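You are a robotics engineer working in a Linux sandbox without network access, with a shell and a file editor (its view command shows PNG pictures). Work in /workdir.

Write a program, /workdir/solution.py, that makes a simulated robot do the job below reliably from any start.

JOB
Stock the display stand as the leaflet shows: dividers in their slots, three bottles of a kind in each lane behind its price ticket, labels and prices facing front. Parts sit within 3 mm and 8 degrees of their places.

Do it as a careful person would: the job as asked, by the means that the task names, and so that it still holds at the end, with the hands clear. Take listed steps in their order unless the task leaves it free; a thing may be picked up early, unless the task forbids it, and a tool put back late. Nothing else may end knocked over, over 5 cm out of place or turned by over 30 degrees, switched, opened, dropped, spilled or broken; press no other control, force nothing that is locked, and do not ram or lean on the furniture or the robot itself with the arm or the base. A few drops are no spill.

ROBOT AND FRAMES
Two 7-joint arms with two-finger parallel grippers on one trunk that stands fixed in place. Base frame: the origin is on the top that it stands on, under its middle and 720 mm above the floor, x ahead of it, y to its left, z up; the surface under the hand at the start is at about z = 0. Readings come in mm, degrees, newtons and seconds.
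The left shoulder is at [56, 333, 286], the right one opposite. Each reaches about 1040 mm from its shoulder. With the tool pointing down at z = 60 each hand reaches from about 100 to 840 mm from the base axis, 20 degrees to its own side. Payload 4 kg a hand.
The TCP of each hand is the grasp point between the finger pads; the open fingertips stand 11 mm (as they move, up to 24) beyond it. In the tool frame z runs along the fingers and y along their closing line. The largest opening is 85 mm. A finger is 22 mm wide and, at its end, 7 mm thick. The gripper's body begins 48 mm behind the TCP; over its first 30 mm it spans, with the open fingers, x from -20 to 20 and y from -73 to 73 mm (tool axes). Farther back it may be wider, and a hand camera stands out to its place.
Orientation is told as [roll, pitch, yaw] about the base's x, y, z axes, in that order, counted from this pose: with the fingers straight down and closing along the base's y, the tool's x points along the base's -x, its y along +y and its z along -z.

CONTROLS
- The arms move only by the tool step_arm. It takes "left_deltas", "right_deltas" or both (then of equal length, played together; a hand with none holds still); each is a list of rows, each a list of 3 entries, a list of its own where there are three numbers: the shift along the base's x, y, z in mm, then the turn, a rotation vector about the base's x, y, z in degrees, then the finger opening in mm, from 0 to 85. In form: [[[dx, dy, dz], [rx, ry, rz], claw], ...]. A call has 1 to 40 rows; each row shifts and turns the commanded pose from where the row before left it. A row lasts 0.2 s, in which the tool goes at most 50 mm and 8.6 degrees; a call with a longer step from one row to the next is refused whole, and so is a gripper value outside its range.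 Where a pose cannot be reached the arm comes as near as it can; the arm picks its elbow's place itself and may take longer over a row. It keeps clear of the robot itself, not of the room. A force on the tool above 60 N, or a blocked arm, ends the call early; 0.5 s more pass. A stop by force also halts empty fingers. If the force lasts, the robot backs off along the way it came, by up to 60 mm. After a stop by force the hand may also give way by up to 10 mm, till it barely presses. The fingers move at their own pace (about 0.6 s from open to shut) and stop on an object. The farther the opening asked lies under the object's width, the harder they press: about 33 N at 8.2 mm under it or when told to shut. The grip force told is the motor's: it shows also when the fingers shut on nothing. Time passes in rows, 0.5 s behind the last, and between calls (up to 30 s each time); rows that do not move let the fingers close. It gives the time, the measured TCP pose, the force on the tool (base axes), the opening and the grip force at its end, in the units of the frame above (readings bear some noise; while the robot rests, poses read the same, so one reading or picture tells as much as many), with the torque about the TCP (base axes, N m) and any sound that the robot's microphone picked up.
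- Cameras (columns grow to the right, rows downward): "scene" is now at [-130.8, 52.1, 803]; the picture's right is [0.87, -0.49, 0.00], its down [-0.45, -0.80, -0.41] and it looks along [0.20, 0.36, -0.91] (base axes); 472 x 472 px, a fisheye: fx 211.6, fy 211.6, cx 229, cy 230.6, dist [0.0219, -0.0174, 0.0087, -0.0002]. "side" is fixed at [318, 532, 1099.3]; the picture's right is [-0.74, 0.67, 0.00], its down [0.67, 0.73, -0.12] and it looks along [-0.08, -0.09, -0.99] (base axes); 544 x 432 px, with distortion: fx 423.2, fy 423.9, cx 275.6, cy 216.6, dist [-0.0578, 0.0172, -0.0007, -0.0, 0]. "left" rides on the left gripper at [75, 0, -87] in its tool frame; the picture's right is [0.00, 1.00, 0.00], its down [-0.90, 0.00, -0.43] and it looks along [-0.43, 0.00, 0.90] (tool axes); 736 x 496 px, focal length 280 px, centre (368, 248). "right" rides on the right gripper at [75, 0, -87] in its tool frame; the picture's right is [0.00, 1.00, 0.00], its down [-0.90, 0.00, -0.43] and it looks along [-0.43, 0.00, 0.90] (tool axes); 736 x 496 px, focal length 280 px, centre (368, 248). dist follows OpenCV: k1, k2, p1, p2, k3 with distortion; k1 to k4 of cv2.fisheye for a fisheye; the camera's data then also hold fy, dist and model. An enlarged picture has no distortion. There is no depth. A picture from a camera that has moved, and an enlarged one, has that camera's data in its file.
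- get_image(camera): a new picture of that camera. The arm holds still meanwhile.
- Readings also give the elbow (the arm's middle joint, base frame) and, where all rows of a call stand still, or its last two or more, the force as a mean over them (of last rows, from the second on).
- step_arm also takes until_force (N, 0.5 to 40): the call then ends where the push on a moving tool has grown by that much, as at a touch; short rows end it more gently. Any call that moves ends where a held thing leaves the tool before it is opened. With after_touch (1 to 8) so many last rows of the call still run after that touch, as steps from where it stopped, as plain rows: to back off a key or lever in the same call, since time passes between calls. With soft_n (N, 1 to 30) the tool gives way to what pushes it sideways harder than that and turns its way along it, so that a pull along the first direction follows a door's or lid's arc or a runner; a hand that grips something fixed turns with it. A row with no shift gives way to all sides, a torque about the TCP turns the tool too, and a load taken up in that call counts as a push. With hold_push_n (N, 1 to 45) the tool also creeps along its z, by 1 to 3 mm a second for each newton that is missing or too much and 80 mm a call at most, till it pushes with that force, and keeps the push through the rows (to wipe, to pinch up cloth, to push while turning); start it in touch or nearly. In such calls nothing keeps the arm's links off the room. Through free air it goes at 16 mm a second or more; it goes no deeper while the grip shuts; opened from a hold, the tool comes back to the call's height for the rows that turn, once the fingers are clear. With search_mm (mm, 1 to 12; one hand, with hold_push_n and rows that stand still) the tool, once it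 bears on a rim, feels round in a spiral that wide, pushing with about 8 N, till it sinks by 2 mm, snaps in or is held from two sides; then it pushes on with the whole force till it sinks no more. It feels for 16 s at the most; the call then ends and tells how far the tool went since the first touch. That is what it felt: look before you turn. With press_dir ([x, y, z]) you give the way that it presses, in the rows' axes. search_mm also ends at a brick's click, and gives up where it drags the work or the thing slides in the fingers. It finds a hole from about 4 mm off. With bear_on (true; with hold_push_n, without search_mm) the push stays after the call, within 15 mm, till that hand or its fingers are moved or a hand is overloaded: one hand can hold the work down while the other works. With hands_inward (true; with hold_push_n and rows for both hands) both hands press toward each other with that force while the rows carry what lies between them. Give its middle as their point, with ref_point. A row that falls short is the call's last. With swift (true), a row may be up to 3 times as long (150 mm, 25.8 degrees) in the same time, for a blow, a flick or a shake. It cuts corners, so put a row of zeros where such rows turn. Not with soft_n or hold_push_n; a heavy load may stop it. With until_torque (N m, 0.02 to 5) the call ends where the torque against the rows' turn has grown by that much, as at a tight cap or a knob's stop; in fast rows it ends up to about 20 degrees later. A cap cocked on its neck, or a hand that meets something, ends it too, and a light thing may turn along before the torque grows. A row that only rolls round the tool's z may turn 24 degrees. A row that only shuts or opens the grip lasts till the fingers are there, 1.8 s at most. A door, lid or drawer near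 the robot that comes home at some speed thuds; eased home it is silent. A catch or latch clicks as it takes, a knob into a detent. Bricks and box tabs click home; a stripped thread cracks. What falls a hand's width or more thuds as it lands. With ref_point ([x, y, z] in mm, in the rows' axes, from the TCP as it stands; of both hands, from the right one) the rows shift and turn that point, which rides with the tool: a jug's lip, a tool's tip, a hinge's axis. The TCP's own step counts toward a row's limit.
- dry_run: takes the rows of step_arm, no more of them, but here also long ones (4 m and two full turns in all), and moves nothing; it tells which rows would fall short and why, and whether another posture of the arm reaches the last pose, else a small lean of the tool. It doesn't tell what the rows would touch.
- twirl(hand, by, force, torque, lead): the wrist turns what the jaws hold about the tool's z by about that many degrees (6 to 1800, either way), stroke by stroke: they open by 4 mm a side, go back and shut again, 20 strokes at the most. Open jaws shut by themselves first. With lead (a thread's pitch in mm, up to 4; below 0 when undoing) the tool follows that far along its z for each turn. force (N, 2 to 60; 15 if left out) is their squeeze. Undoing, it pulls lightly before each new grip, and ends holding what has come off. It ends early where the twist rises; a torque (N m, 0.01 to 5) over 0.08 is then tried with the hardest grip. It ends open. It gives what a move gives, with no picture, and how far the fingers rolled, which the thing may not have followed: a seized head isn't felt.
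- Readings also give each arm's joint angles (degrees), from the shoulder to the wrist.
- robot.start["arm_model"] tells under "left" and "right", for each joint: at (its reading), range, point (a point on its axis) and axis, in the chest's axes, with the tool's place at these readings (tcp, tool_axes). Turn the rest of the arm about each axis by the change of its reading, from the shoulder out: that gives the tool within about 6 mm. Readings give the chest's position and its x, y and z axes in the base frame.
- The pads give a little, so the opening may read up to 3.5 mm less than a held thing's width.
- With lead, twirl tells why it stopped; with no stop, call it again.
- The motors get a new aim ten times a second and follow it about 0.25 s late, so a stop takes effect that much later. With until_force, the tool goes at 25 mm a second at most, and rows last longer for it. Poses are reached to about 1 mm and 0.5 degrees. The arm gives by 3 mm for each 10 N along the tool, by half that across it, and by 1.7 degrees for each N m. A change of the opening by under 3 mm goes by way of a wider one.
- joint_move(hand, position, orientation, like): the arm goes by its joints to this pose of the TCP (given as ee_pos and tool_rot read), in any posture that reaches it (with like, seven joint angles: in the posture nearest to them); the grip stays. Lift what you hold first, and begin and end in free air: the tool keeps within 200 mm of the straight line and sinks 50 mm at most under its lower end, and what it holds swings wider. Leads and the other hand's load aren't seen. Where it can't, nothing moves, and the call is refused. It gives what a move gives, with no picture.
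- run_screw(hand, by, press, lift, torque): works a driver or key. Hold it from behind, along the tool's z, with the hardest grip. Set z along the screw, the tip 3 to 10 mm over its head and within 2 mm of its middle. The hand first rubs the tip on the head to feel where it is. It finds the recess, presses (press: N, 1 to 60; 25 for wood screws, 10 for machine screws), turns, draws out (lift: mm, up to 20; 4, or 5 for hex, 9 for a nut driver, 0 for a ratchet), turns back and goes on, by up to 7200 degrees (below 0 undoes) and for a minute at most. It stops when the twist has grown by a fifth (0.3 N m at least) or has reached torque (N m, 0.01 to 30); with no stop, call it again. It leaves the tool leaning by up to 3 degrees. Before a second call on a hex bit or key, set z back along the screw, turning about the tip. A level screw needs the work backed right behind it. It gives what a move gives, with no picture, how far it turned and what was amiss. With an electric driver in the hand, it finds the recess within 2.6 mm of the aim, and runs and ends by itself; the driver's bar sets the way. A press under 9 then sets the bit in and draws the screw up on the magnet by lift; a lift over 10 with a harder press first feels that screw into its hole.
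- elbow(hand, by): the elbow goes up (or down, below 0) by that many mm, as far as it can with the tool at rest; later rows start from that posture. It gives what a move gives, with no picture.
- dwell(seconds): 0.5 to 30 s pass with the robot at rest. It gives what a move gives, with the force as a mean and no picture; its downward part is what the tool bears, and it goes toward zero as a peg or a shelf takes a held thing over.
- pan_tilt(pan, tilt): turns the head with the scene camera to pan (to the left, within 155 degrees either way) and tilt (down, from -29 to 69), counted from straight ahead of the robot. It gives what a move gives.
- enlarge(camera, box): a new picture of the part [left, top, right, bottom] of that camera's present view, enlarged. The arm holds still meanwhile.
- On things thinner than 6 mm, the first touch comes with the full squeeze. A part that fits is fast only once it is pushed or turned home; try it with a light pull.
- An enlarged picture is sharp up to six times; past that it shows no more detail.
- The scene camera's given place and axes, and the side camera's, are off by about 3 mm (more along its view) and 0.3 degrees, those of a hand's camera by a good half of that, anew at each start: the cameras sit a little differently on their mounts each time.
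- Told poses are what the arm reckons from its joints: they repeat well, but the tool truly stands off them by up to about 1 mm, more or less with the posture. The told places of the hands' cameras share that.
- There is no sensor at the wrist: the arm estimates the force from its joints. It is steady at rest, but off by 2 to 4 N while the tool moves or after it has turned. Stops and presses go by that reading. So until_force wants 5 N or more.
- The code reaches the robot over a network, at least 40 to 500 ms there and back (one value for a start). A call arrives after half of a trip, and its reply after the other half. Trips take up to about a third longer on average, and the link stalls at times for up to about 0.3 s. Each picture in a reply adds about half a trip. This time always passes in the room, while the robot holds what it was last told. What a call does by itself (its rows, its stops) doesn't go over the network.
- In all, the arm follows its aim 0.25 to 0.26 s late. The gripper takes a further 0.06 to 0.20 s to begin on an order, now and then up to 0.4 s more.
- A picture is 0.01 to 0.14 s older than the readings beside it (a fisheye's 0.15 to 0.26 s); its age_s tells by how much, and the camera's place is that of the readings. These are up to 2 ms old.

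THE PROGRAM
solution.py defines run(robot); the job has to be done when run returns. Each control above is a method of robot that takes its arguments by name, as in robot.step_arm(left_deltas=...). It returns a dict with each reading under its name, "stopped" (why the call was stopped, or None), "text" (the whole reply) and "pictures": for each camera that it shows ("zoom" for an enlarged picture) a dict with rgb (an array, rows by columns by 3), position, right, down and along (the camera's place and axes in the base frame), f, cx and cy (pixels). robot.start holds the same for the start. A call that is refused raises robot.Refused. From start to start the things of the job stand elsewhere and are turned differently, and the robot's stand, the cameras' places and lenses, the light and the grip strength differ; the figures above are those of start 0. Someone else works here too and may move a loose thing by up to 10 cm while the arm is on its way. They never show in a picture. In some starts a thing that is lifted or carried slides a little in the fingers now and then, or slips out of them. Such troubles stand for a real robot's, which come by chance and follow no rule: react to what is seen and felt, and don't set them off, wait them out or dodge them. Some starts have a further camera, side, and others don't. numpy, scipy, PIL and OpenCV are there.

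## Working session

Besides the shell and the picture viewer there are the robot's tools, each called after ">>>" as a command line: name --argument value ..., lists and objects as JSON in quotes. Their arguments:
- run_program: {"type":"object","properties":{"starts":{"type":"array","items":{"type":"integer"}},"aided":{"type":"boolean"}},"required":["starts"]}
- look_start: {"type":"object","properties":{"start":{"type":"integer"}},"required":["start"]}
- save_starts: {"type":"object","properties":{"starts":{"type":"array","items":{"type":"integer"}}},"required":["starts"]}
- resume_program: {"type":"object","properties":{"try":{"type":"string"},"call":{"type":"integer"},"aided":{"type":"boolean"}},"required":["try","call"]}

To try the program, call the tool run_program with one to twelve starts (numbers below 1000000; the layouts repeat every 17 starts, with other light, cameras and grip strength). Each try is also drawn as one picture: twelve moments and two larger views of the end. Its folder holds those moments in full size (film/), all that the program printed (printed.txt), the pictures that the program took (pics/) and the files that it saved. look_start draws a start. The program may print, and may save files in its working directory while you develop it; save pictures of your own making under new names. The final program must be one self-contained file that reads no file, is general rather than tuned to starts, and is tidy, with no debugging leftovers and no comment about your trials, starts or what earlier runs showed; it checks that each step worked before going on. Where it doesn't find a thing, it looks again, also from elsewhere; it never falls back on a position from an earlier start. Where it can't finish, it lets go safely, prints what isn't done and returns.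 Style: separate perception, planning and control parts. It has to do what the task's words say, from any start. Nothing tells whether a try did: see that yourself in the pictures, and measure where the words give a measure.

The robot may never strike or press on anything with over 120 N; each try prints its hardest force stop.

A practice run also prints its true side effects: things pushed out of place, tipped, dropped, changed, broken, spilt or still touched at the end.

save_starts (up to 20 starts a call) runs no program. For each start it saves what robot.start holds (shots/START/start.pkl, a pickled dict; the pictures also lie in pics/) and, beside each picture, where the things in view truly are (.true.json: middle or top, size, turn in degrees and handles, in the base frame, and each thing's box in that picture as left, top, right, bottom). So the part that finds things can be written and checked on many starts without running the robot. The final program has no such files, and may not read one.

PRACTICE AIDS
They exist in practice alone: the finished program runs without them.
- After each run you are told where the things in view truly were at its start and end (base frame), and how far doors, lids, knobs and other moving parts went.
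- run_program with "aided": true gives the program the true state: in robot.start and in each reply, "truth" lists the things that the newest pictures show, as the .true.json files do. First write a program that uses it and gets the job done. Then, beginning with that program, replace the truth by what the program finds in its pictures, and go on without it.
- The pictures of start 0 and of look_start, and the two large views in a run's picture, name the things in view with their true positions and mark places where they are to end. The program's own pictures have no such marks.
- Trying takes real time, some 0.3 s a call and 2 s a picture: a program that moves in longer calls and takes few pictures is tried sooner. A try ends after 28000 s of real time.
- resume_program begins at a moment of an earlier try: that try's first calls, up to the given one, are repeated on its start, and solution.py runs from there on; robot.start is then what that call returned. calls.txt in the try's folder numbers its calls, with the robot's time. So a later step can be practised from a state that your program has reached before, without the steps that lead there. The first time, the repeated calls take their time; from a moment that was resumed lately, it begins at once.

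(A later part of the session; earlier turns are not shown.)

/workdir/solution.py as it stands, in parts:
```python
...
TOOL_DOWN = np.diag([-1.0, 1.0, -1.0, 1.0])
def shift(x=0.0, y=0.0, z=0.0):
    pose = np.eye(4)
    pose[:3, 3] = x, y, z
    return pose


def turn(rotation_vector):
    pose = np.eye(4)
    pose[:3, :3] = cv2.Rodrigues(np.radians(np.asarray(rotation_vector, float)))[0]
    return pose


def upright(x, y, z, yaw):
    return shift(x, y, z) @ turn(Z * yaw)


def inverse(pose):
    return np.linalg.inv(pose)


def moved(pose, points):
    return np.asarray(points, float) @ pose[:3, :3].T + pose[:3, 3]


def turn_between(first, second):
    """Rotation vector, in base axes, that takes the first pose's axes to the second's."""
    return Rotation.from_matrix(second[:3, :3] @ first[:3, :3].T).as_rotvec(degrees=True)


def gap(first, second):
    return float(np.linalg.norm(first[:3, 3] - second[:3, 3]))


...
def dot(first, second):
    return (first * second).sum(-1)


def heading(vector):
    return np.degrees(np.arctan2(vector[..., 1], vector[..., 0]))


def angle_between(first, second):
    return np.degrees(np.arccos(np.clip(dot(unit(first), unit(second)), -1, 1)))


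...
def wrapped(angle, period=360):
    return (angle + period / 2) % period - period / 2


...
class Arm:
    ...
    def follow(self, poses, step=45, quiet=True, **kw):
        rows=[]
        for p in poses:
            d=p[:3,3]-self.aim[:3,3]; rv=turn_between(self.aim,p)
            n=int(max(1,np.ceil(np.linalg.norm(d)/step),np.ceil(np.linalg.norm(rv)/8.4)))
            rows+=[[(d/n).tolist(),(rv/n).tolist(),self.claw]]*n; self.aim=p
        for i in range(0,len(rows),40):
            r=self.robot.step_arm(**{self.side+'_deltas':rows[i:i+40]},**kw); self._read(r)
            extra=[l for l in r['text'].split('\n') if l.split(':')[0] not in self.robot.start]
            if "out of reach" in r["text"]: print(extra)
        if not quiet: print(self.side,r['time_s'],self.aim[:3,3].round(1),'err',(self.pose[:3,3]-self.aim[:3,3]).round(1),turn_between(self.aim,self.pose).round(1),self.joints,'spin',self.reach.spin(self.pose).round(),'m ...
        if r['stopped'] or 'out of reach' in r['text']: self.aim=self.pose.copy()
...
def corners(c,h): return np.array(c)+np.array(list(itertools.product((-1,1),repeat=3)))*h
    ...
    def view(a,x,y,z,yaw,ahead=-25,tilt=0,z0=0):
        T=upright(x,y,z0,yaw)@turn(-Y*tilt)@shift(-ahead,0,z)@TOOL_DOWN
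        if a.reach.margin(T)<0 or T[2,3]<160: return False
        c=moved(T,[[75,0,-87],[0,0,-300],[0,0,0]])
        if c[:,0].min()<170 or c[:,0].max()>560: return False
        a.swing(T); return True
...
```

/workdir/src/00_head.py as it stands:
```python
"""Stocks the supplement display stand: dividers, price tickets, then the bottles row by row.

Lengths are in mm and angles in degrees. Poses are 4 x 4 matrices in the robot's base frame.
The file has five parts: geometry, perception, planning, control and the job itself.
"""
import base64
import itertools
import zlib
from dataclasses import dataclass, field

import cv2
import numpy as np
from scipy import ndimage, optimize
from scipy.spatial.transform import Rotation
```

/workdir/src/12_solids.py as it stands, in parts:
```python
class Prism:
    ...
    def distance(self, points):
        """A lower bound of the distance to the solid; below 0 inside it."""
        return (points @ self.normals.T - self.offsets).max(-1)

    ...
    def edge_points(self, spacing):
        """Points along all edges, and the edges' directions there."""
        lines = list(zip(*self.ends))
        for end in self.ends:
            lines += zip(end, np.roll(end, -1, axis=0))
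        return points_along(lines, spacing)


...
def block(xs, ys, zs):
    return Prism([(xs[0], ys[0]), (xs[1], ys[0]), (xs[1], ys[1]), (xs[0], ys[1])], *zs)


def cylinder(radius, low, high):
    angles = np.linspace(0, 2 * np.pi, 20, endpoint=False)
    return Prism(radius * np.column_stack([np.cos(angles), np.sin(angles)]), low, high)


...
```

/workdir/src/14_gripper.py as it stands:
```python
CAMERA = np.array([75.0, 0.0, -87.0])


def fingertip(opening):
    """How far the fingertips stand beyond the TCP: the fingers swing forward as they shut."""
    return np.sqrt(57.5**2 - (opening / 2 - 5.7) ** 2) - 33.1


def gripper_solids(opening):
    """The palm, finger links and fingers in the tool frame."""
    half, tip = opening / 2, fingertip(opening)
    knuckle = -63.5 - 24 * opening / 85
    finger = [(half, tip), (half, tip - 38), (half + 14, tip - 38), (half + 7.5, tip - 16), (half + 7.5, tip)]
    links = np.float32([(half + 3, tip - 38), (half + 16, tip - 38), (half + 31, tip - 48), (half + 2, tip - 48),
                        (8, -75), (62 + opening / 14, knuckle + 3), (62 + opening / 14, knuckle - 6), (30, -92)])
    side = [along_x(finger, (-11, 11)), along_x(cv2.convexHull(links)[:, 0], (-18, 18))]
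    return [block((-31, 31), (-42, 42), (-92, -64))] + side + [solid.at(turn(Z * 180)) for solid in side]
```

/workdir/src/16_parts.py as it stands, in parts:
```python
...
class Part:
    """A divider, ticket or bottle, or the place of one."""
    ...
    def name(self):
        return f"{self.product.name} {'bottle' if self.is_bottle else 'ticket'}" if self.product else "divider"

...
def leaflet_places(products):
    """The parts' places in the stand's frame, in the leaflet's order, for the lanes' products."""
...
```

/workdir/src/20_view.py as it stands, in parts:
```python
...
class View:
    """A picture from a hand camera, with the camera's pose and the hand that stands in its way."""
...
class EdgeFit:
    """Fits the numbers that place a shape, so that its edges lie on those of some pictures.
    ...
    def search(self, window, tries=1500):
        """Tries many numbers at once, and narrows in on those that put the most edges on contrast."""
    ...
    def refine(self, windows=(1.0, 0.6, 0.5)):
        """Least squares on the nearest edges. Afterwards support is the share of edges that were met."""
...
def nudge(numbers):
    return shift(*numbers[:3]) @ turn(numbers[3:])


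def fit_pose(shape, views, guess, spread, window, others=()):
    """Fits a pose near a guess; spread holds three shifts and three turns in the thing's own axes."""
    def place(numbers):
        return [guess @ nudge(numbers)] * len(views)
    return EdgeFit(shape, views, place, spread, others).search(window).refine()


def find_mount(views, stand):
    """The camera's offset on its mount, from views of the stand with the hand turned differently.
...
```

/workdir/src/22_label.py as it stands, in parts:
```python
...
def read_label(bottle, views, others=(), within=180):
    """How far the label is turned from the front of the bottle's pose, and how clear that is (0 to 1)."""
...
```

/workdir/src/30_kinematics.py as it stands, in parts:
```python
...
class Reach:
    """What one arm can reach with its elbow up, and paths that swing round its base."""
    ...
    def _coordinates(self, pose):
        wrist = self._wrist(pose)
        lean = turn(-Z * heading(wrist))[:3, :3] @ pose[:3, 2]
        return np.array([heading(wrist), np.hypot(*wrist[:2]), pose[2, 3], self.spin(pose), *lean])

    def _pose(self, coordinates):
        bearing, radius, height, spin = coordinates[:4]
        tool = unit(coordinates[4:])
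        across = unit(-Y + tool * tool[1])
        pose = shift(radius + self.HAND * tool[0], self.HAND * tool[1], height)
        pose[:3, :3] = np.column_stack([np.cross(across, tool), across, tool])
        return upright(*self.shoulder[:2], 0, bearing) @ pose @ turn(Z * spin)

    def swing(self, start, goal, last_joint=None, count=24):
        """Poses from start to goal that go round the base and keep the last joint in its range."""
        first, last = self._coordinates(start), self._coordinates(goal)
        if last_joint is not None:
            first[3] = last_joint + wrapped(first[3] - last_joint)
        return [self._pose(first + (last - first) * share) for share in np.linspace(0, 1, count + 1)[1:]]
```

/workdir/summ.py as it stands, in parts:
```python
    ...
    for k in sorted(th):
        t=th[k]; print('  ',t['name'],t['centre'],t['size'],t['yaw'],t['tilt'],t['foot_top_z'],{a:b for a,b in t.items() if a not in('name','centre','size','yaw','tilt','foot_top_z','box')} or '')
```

```bash
cd /workdir; python3 - <<'E'
s=open('src/30_kinematics.py').read()
s=s[:s.index('    def swing')]+'''    def swing(self, start, goal, last_joint=None, count=60):
        """Poses from start to goal that cut across where they can, but go round the arm's base
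        and keep the last joint in its range."""
        first, last = self._coordinates(start), self._coordinates(goal)
        if last_joint is not None:
            first[3] = last_joint + wrapped(first[3] - last_joint)
        shares = np.linspace(0, 1, count + 1)
        path = first + np.outer(shares, last - first)
        sweep = np.radians(np.clip(abs(last[0] - first[0]), 1, 170))
        chord = np.sin(sweep) / (np.sin(sweep * (1 - shares)) / first[1] + np.sin(sweep * shares) / last[1])
        path[:, 1] = np.maximum(chord, np.minimum(path[:, 1], 300))
        return [self._pose(coordinates) for coordinates in path]

    def station(self, bearing, radius, height, spin):
        """A pose with the tool pointing down, given by its bearing and distance from the arm's base."""
        return self._pose(np.array([bearing, radius, height, spin, 0, 0, -1.0]))


'''
open('src/30_kinematics.py','w').write(s)
s=open('src/00_head.py').read()
s=s.replace("import base64\nimport itertools\nimport zlib\n","import functools\nimport itertools\n")
open('src/00_head.py','w').write(s)
s=open('src/14_gripper.py').read()
s=s.replace("CAMERA = np.array([75.0, 0.0, -87.0])\n","CAMERA = np.array([75.0, 0.0, -87.0])\nWIDE_OPEN = 85.0\n")
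s=s.replace("(half + 14, tip - 38), (half + 7.5, tip - 16), (half + 7.5, tip)]","(half + 16, tip - 38), (half + 13, tip - 14), (half + 7.5, tip)]")
open('src/14_gripper.py','w').write(s)
E
cat > src/32_planning.py <<'E'
class Lens:
    """What a hand camera would show from a pose of the tool."""

    def __init__(self, view):
        self.in_tool = inverse(view.tool) @ view.told
        self.focal, self.centre, self.size = view.focal, view.centre, view.size

    def pixels(self, tool, points):
        local = moved(inverse(tool @ self.in_tool), points)
        return self.centre + self.focal * local[:, :2] / np.maximum(local[:, 2:], 1.0)

    def frames(self, tool, points, border=8):
        pixels = self.pixels(tool, points)
        return ((pixels > border) & (pixels < self.size - border)).all(1)

    def box(self, tool, points, border=10):
        """The part of the picture to enlarge so as to show these points."""
        pixels = np.clip(self.pixels(tool, points), 0, self.size)
        size = np.clip(np.ptp(pixels, axis=0) + 2 * border, self.size / 4, self.size)
        size = self.size * (size / self.size).max()
        corner = np.clip((pixels.min(0) + pixels.max(0) - size) / 2, 0, self.size - size)
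        return [int(value) for value in (*corner, *(corner + size))]


@functools.lru_cache(None)
def hand_points(opening):
    """Points all over the gripper, its camera and the wrist, in the tool frame."""
    fine = [solid.edge_points(9)[0] for solid in gripper_solids(opening)]
    bulk = [block((55, 100), (-22, 22), (-125, -75)), block((0, 85), (-50, 50), (-230, -150)),
            block((-38, 38), (-38, 38), (-350, -92))]
    return np.vstack(fine + [solid.edge_points(25)[0] for solid in bulk]
                     + [solid.corners for solid in gripper_solids(opening) + bulk])


def clearance(poses, points, solids, enough=30.0):
    """For each pose of the tool, the room that its points keep from the table and the solids."""
    poses = np.asarray(poses)
    points = points @ poses[:, :3, :3].transpose(0, 2, 1) + poses[:, None, :3, 3]
    room = np.minimum(points[..., 2], enough)
    for solid in solids:
        near = ((points > solid.corners.min(0) - enough) & (points < solid.corners.max(0) + enough)).all(-1)
        room[near] = np.minimum(room[near], solid.distance(points[near]))
    return room.min(1)


def raised(pose, height):
    return shift(z=max(0.0, height - pose[2, 3])) @ pose


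def route(reach, start, goal, last_joint, points, solids):
    """The lowest way up and over to a pose at or straight above the goal that clears everything."""
    for height in np.arange(min(start[2, 3], goal[2, 3], 330), 331, 12):
        path = reach.swing(raised(start, height), raised(goal, height), last_joint)
        if clearance(path[::2], points, solids).min() > 14:
            break
    return path


@dataclass(eq=False)
class Grasp:
    """The tool's pose in a part's frame, the part's width there, and the openings to come and go with."""
    pose: np.ndarray
    width: float
    approach: float
    release: float
    cost: float


def pinch(point, yaw, lean, depth, width):
    """The tool leaning about its closing line, its pads on a point and reaching depth below it."""
    beyond = (depth - 11 * abs(np.sin(np.radians(lean)))) / np.cos(np.radians(lean))
    return upright(*point, yaw) @ turn(Y * lean) @ TOOL_DOWN @ shift(z=beyond - fingertip(width))


def top_grasps(shape, lens):
    """Ways to hold an upright part from above. A plate's end has to be in the camera's sight."""
    if isinstance(shape, BottleShape):
        width = round(2 * shape.cap_radius)
        return [Grasp(pinch(Z * (shape.height - 9), yaw, lean, 10, width), width, width + 22, width + 7, abs(lean))
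                for yaw in range(0, 360, 15) for lean in (0, -15, 15, -30, 30, -45, 45)]
    places, depth = ((0, -12, 12, -30, 30, -50, 50), 13) if shape is DIVIDER else ((0,), 9)
    grasps = [Grasp(pinch((x, 0, shape.height - depth), yaw, lean, depth, shape.thickness), shape.thickness, 24, 14,
                    abs(lean) + abs(x) / 2)
              for x in places for yaw in (0, 180) for lean in range(-40, 41, 10)]

    def near_corner(grasp):
        return [(np.sign(grasp.pose[0, 0]) * shape.length / 2, 0, shape.height)]

    return [grasp for grasp in grasps if lens.frames(grasp.pose, near_corner(grasp), 40)[0]]


def handling_costs(reach, pose, grasps, opening, solids, lift):
    """What it costs to hold a part at a pose with each grasp: little room and joints near their ends
    cost more, and it is endless where the arm cannot get there and lift the part clear."""
    tools = pose @ np.array([grasp.pose for grasp in grasps])
    margin = np.minimum(reach.margin(tools), reach.margin(shift(z=lift) @ tools))
    room = np.zeros(len(tools))
    if (margin > 0).any():
        room[margin > 0] = clearance(tools[margin > 0], hand_points(opening), solids)
    return np.where(room > 1.5, np.maximum(20 - margin, 0) + 3 * np.maximum(8 - room, 0), np.inf)


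@dataclass(eq=False)
class Transfer:
    """One arm's way of bringing a part to a goal pose."""
    arm: object
    part: Part
    grasp: Grasp
    goal: np.ndarray
    cost: float


def transfers(arm, part, goal, solids):
    """All the ways in which an arm can bring a part to a goal pose in one go."""
    grasps = top_grasps(part.shape, arm.lens)
    lift = 150 if part.is_bottle else 100
    taking = handling_costs(arm.reach, part.pose, grasps, grasps[0].approach, solids, lift)
    found = []
    for pose in [goal, goal @ turn(Z * 180)] if part.shape is DIVIDER else [goal]:
        costs = taking + handling_costs(arm.reach, pose, grasps, grasps[0].release, solids, lift - pose[2, 3])
        found += [Transfer(arm, part, grasp, pose, cost + grasp.cost) for grasp, cost in zip(grasps, costs) if cost < np.inf]
    return found


E
cat > src/40_control.py <<'E'
# ======================================================================================
# Control: moving one arm and taking its pictures
# ======================================================================================

class Setback(Exception):
    """A step did not work out; the job looks again and plans anew."""


class Arm:
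    """One arm with its gripper and camera. All moves start from the measured pose."""

    def __init__(self, robot, side):
        self.robot, self.side = robot, side
        model = robot.start["arm_model"][side]
        self.reach = Reach(np.add(robot.start["chest position"], [*model["point"][0][:2], model["point"][1][2]]))
        self.outward = np.sign(self.reach.shoulder[1])
        self._spin_sign = np.sign(np.dot(model["axis"][6], model["tool_axes"][2]))
        self._read(robot.start)
        self.claw = WIDE_OPEN
        self.mount = np.eye(4)
        self.lens = Lens(self.look())

    def _read(self, reply):
        self.pose = shift(*reply[f"{self.side}_ee_pos"])
        self.pose[:3, :3] = Rotation.from_euler("xyz", reply[f"{self.side}_tool_rot"], degrees=True).as_matrix()
        self.pose = self.pose @ TOOL_DOWN
        self.last_joint = self._spin_sign * reply[f"{self.side}_joint angles"][6]
        self.opening = float(np.clip(reply[f"{self.side}_width"], 0, WIDE_OPEN))
        self.force = np.array(reply[f"{self.side}_contact_force"])

    def look(self, points=None):
        """A new picture, enlarged on some points if they are given."""
        if points is None:
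            picture = self.robot.get_image(camera=self.side)["pictures"][self.side]
        else:
            picture = self.robot.enlarge(camera=self.side, box=self.lens.box(self.pose, points))["pictures"]["zoom"]
        return View(picture, self.pose, self.opening, self.mount)

    def _rows(self, legs, stride, twist=8.0):
        """Rows along legs, each a list of poses, with even steps inside each leg."""
        rows, here = [], self.pose
        for leg in legs:
            poses = [here, *leg]
            efforts = [max(gap(a, b) / stride, np.linalg.norm(turn_between(a, b)) / twist, 1e-6)
                       for a, b in zip(poses, poses[1:])]
            progress = np.r_[0, np.cumsum(efforts)]
            for mark in np.linspace(0, progress[-1], int(np.ceil(progress[-1])) + 1)[1:]:
                i = min(np.searchsorted(progress, mark), len(efforts)) - 1
                share, (a, b) = (mark - progress[i]) / efforts[i], poses[i:i + 2]
                there = turn(share * turn_between(a, b)) @ a
                there[:3, 3] = a[:3, 3] + share * (b - a)[:3, 3]
                rows.append([(there - here)[:3, 3].round(3).tolist(), turn_between(here, there).round(3).tolist(), self.claw])
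                here = there
        return rows

    def follow(self, *legs, stride=40.0, **limits):
        """Moves along the legs; returns why it ended early, or None."""
        rows = self._rows(legs, stride)
        for first in range(0, len(rows), 40):
            reply = self.robot.step_arm(**{f"{self.side}_deltas": rows[first:first + 40]}, **limits)
            self._read(reply)
            if reply["stopped"]:
                return reply["stopped"]
            if "out of reach" in reply["text"] and gap(self.pose, legs[-1][-1]) > 3:
                return "out of reach"
        return None

    def move(self, *legs, **settings):
        trouble = self.follow(*legs, **settings)
        if trouble:
            raise Setback(f"the {self.side} arm stopped: {trouble}")

    def can_follow(self, *legs):
        """Asks the robot, without moving, whether it could go along the legs."""
        rows = self._rows(legs, 250.0, 40.0)
        return self.robot.dry_run(**{f"{self.side}_deltas": rows[:40]})

    def settle(self, goal, point, within=0.3):
        """Corrects the pose till a point, given in the tool frame, is where the goal puts it."""
        for _ in range(5):
            miss = moved(goal, point) - moved(self.pose, point)
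            if np.hypot(*miss[:2]) < within and abs(miss[2]) < 1 and np.linalg.norm(turn_between(self.pose, goal)) < 0.35:
                break
            self.move([goal], stride=10)

    def grip(self, claw):
        self.claw = float(claw)
        self.follow([self.pose])


E
cat > dev_job0.py <<'E'
import pickle
class Spy:
    def __init__(s,robot): s.r=robot; s.start=robot.start; s.Refused=robot.Refused; s.truth=robot.start.get('truth'); s.n=0; s.t=0
    def __getattr__(s,k):
        def f(**kw):
            r=getattr(s.r,k)(**kw); s.n+=1; s.t=r.get('time_s',s.t)
            if r.get('truth') is not None: s.truth=r['truth']
            if k=='step_arm':
                ex=[l for l in r['text'].split('\n') if l.split(':')[0] not in s.start and 'allow a turn' not in l and 'mean force' not in l]
                if ex or r['stopped']: print('   !',s.n,r['stopped'],ex)
            return r
        return f
def true_parts(truth):
    out=[];stand=None
    for t in truth:
        pr=next((p for p in PRODUCTS if p.name in t['name']),None)
        T=upright(*t['centre'][:2],t['foot_top_z'][0],t['yaw'])
        if 'stand' in t['name']: stand=T
        elif 'divider' in t['name']: out.append(Part(DIVIDER,None,T@turn(Z*90)))
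        elif 'ticket' in t['name']: out.append(Part(TICKET,None,T))
        elif pr: out.append(Part(pr.bottle,pr,T))
    return stand,out
LOG=[]
_look=Arm.look
def look(self,points=None,tag=''):
    v=_look(self,points); LOG.append(dict(tag=tag,n=self.robot.n,side=self.side,tool=v.tool,opening=v.opening,mount=self.mount,truth=self.robot.truth)); return v
Arm.look=look
def run(robot):
    np.set_printoptions(suppress=True,precision=2,linewidth=200)
    try: job(Spy(robot))
    finally: pickle.dump(LOG,open('log.pkl','wb'))
def job(robot):
    arms=[Arm(robot,'left'),Arm(robot,'right')]
    stand,loose=true_parts(robot.truth); placed=[]
    def merge():
        for p in true_parts(robot.truth)[1]:
            if not any(q.shape is p.shape and gap(p.pose,q.pose)<10 for q in loose): loose.append(p)
    def solids(skip=None): return STAND.at(stand)+[s for p in loose if p is not skip for s in p.solids]+[s for p in placed for s in p.shape.at(stand@p.pose)]
    def body(arm): return [cylinder(60 if a is arm else 75,0,700).at(shift(*a.reach.shoulder[:2])) for a in arms]+[block((-150,35),(-40,40),(0,900))]
    def park(a):
        g=a.reach.station(90*a.outward,380,330,np.clip(a.last_joint,-120,120))
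        if gap(g,a.pose)>30: a.move(a.reach.swing(raised(a.pose,200),g,a.last_joint))
    def travel(a,goal,pts,sol,down=True):
        path=route(a.reach,a.pose,goal,a.last_joint,pts,sol); a.move(path[:1],path[1:],*([[goal]] if down else []))
    def tr(part,tag,arm):
        t=min((t for t in robot.truth if part.name.split()[-1] in t['name']),key=lambda t:np.linalg.norm(t['centre']-part.middle),default=None)
        if t: print('      truth',tag,t['centre'],t['yaw'],t['tilt'],'err',part.middle-t['centre'],'in hand',moved(inverse(arm.pose),t['centre']))
    for arm,other in (arms,arms[::-1]):
        park(other); sp=[-120,0,120] if arm.last_joint<0 else [120,0,-120]
        for b in (40,-40):
            for s in sp:
                arm.move(arm.reach.swing(arm.pose,arm.reach.station(b*arm.outward,300,380,s),arm.last_joint)); arm.look(tag='survey'); merge()
            sp=sp[::-1]
        c=moved(stand,Z*30); b=heading(c-arm.reach.shoulder)
        opts=[[upright(*c,b)@turn(-Y*l)@shift(z=200)@turn(Z*(180-s))@TOOL_DOWN for s in sp] for l in range(-20,45,5)]
        best=max(opts,key=lambda o:min(arm.reach.margin(np.array(o)).min(),20)-angle_between(o[0][:3,2],-Z)/3)
        V=[]
        for g in best:
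            arm.move(arm.reach.swing(arm.pose,g,arm.last_joint)); V.append(arm.look(moved(stand,STAND.corners),tag='calib'))
        arm.mount,e=find_mount(V,stand); print('mount',moved(arm.mount,CAMERA)-CAMERA,turn_between(np.eye(4),arm.mount),e)
    tk=sorted([p for p in loose if p.shape is TICKET],key=lambda p:p.pose[1,3])
    for p,pr in zip(tk,(IRON,FISH_OIL,LUTEIN)): p.product=pr
    for place in leaflet_places(PRODUCTS):
      for attempt in range(2):
        ts=[t for p in loose if p.shape is place.shape and p.product is place.product for a in arms for t in transfers(a,p,stand@place.pose,solids(p)+body(a))]
        if not ts: print('NO PLAN',place.name); break
        t=min(ts,key=lambda t:t.cost+(8 if t.arm is not arm else 0)); arm,part,grasp=t.arm,t.part,t.grasp
        rel=inverse(stand)@t.goal
        print('==',robot.n,robot.t,place.name,arm.side,part.pose[:3,3],'cost',round(t.cost),'lean',angle_between(grasp.pose[:3,2],-Z).round())
        try:
            park(arms[arm is arms[0]])
            arm.claw=grasp.approach
            travel(arm,shift(z=45)@part.pose@grasp.pose,hand_points(grasp.approach),solids())
            if not placed: print(arm.can_follow([part.pose@grasp.pose])['text'], arm.can_follow([shift(x=700)@part.pose@grasp.pose])['text'])
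            v=arm.look(tag='pick')
            q=min((p for p in true_parts(robot.truth)[1] if p.shape is part.shape and not any(o is not part and gap(o.pose,p.pose)<5 for o in loose)),key=lambda p:gap(p.pose,part.pose))
            if gap(q.pose,part.pose)>4: print('MOVED',q.pose[:3,3],heading(q.pose[:3,0]),heading(part.pose[:3,0])); part.pose=q.pose; continue
            f=fit_pose(part.shape,[v],part.pose,(2,2,.3,.1,.1,.001 if part.is_bottle else 1),6,solids(part)); part.pose=f.pose
            print('   fit',f.numbers,round(f.support,2),read_label(part,[v],solids(part)) if part.is_bottle else '')
            g=part.pose@grasp.pose
            arm.move([shift(z=25)@g]); arm.move([g],stride=5,until_force=8); arm.settle(g,Z*15,.5)
            held=inverse(grasp.pose); arm.grip(0); print('   width',arm.opening,arm.force)
            pts=np.vstack([hand_points(round(arm.opening))]+[s.edge_points(15)[0] for s in part.shape.at(held)])
            loose.remove(part)
            arm.move([shift(z=25)@g],stride=8); v=arm.look(tag='lifted'); tr(part.at(arm.pose@held),'lift',arm)
            entry=22 if part.shape is not TICKET else 13
            travel(arm,stand@shift(0,-4,entry+20)@rel@inverse(held),pts,solids(),False)
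            for stage in range(2):
                v=arm.look(tag='place%d'%stage); 
                pad=shift(z=fingertip(arm.opening)-10)
                z=arm.look(moved(arm.pose@held,part.shape.corners)[moved(held,part.shape.corners)[:,0]>0],tag='held') if not part.is_bottle else v
                f=EdgeFit(part.shape,[v,z],lambda n:[arm.pose@pad@nudge(n)@inverse(pad)@held]*2,(2,.3,1.5,.4,2,.3)).search(6).refine(); held=inverse(arm.pose)@f.pose
                print('   held',f.numbers,f.doubt,round(f.support,2),arm.opening); tr(part.at(f.pose),'',arm)
                if part.is_bottle:
                    a,c=read_label(part.at(f.pose),[v],solids(),20); print('   label',round(a,1),round(c,2))
                f=fit_pose(STAND,[v],stand,(1.5,1.5,.4,.07,.07,.4),5,solids()[len(STAND.solids):]+part.at(f.pose).solids); stand=f.pose
                print('   stand',f.numbers,f.doubt,round(f.support,2),round(f.count))
                if stage==0: arm.move([stand@shift(0,-4,moved(inverse(stand@rel),(arm.pose@held)[:3,3])[2])@rel@inverse(held)],[stand@shift(0,-4,entry)@rel@inverse(held)],stride=15)
            g=stand@rel@inverse(held); n=robot.n
            arm.settle(shift(z=entry-1)@g,held[:3,3]); print('   settle',robot.n-n,moved(inverse(stand@rel),(arm.pose@held)[:3,3]),turn_between(g,arm.pose))
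            f0=arm.force; r=arm.follow([shift(z=-.7)@g],stride=2,until_force=7); print('   insert',r,moved(inverse(stand@rel),(arm.pose@held)[:3,3]),f0,arm.force)
            arm.grip(grasp.release); arm.move([shift(z=45)@arm.pose],stride=12); v=arm.look(tag='done'); placed.append(place)
            S,P=true_parts(robot.truth); q=min((p for p in P if p.shape is part.shape),key=lambda p:gap(p.pose,stand@rel)); E=inverse(S@place.pose)@q.pose
            print('   RESULT',E[:3,3],heading(E[:3,0]).round()); tr(part.at(stand@rel),'',arm)
            break
        except Setback as e:
            print('SETBACK',e,arm.pose[:3,3],arm.opening); arm.grip(85); arm.follow([raised(arm.pose,300)]); arm.look(tag='lost')
            print([(t['name'],t['centre'],t['yaw'],t['tilt']) for t in robot.truth if place.name.split()[-1] in t['name']]); break
    park(arm)
E
cat > build.sh <<'E'
#!/bin/bash
cat /workdir/src/*.py "$@" > /workdir/solution.py; python3 -m py_compile /workdir/solution.py
E
chmod +x build.sh; ./build.sh dev_job0.py
```

```text
(no output)
```

>>> run_program --starts '[9]' --aided true

```text
start 9: the program ran to its end; ended at 569 s after 375 calls; force stops 0; side effects: none; picture: runs/006_start9/film.png
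truly, at the start (base frame, mm): display stand middle [306.0, 13.0, 37.0], turned -90.0 degrees; lane divider middle [399.0, -209.0, 30.0], turned -118.0 degrees; lane divider middle [382.0, -241.0, 30.0], turned -118.0 degrees; lane divider middle [365.0, -273.0, 30.0], turned -118.0 degrees; lane divider middle [349.0, -305.0, 30.0], turned -118.0 degrees; price ticket middle [205.0, -345.0, 29.0], turned -85.0 degrees; price ticket middle [190.0, -170.0, 29.0], turned -85.0 degrees; price ticket middle [197.0, -258.0, 29.0], turned -85.0 degrees; sealed lutein bottle middle [109.0, 145.0, 51.0], turned -77.0 degrees; sealed iron bottle middle [174.0, 277.0, 57.0], turned -157.0 degrees; sealed fish oil bottle middle [172.0, 392.0, 47.0], turned -76.0 degrees; sealed fish oil bottle middle [273.0, 190.0, 47.0], turned -125.0 degrees; sealed lutein bottle middle [271.0, 285.0, 51.0], turned -8.0 degrees; sealed iron bottle middle [271.0, 362.0, 57.0], turned 93.0 degrees; sealed iron bottle middle [359.0, 190.0, 57.0], turned -35.0 degrees; sealed fish oil bottle middle [359.0, 277.0, 47.0], turned -170.0 degrees
truly, at the end (base frame, mm): display stand middle [306.0, 13.0, 37.0], turned -90.0 degrees; lane divider middle [309.0, 115.0, 36.0], turned 90.0 degrees; lane divider middle [310.0, 48.0, 36.0], turned -90.0 degrees; lane divider middle [374.0, -173.0, 22.0], turned -118.0 degrees; lane divider middle [310.0, -21.0, 36.0], turned 90.0 degrees; price ticket middle [210.0, 82.0, 35.0], turned -90.0 degrees; price ticket middle [211.0, 9.0, 40.0], turned -90.0 degrees; price ticket middle [211.0, -55.0, 35.0], turned -90.0 degrees; sealed lutein bottle middle [362.0, 13.0, 65.0], turned -90.0 degrees; sealed iron bottle middle [310.0, 81.0, 71.0], turned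 -90.0 degrees; sealed fish oil bottle middle [256.0, -56.0, 61.0], turned -89.0 degrees; sealed fish oil bottle middle [368.0, -54.0, 63.0], turned -84.0 degrees; sealed lutein bottle middle [311.0, 19.0, 65.0], turned -89.0 degrees; sealed iron bottle middle [257.0, 81.0, 71.0], turned -89.0 degrees; sealed iron bottle middle [364.0, 81.0, 71.0], turned -90.0 degrees; sealed fish oil bottle middle [311.0, -55.0, 61.0], turned -91.0 degrees
row's line, as far along as the tool got [-0.59  0.38  1.78] [ 0.1 -1.3 -1.7] [ 1.  -0.3  0.9]
   RESULT [0.  1.5 0. ] -1.0
      truth  [311.0, -55.0, 61.0] -91.0 0 err [-0.36 -0.64  0.24] in hand [-22.49   0.31  95.77]
== 331 492.4 iron bottle left [271. 362.   0.] cost 30 lean 15.0
   fit [-0.32  1.44  0.18 -0.01  0.04  0.  ] 0.9 (np.float64(0.07581162896503008), np.float64(0.8096876620409946))
   width 46.1 [ 1.1 -0.2  1. ]
      truth lift [269.0, 362.0, 82.0] 93.0 0 err [ 0.32 -0.19  0.35] in hand [12.22 -0.33 60.59]
   held [ 0.07  0.65 -0.82 -0.02 -0.11 -0.01] [0.13 0.1  0.18 0.12 0.11 0.29] 0.95 46.1
      truth  [254.0, 79.0, 202.0] -90.0 0 err [-2.06  1.09  1.5 ] in hand [11.44 -0.65 60.39]
   label 1.5 0.73
   stand [-1.78 -1.91 -0.44 -0.    0.01  0.07] [0.15 0.09 0.24 0.07 0.07 0.06] 0.98 560
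   held [-0.05  0.13  0.63  0.13  0.33 -0.02] [0.13 0.09 0.18 0.13 0.11 0.29] 0.9 46.1
      truth  [252.0, 82.0, 92.0] -89.0 1 err [-1.21  0.55 -0.45] in hand [11.87 -0.39 60.3 ]
   label -0.7 0.0
   stand [-0.08  0.39  0.12  0.01  0.01 -0.01] [0.14 0.09 0.18 0.06 0.07 0.05] 0.96 387
   settle 5 [-0.16  0.47 20.68] [-0.04 -0.03  0.03]
   insert None [ 0.26 -0.52  0.58] [ 2.7  1.2 -2.3] [-0.9  0.7 -1.3]
   RESULT [0.  1.2 0. ] 1.0
      truth  [257.0, 81.0, 71.0] -89.0 0 err [-1.98  1.01 -0.53] in hand [ 22.87  -1.85 103.42]
NO PLAN lutein bottle
== 352 529.9 fish oil bottle left [172. 392.   0.] cost 43 lean 30.0
   fit [-0.43 -1.9   0.13  0.01 -0.   -0.  ] 0.86 (np.float64(-0.5257725344361639), np.float64(0.7190321798029278))
   width 40.1 [-0.3  0.7  0.5]
      truth lift [171.0, 393.0, 71.0] -76.0 0 err [-1.1  -0.39  1.04] in hand [20.52  0.19 50.75]
   held [-0.38 -0.47 -0.08  0.11  0.5  -0.01] [0.14 0.14 0.19 0.21 0.15 0.28] 0.87 40.1
      truth  [250.0, -55.0, 191.0] -89.0 0 err [-1.5   1.56  0.9 ] in hand [20.25  0.82 50.19]
   label -2.1 0.64
   stand [ 0.67  0.39  0.03 -0.01 -0.   -0.02] [0.22 0.24 0.37 0.07 0.07 0.11] 0.97 282
   held [ 0.24 -0.69  0.81  0.39 -0.01 -0.09] [0.15 0.11 0.21 0.22 0.18 0.28] 0.67 40.1
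      truth  [250.0, -55.0, 82.0] -89.0 0 err [-1.48  1.96 -0.19] in hand [20.1  -0.22 51.18]
   label 12.9 0.0
   stand [-0.62  0.11 -0.02 -0.    0.    0.  ] [0.48 0.46 0.38 0.07 0.07 0.38] 1.0 39
   settle 5 [-0.6  -1.16 20.48] [0.07 0.19 0.06]
   insert None [-0.26  1.04  0.33] [-0.4 -0.5 -1.1] [-1.9 -0.1  0.6]
   RESULT [1.  3.1 0. ] 1.0
      truth  [256.0, -56.0, 61.0] -89.0 0 err [-2.93  1.98 -0.03] in hand [42.8   0.91 89.09]
```

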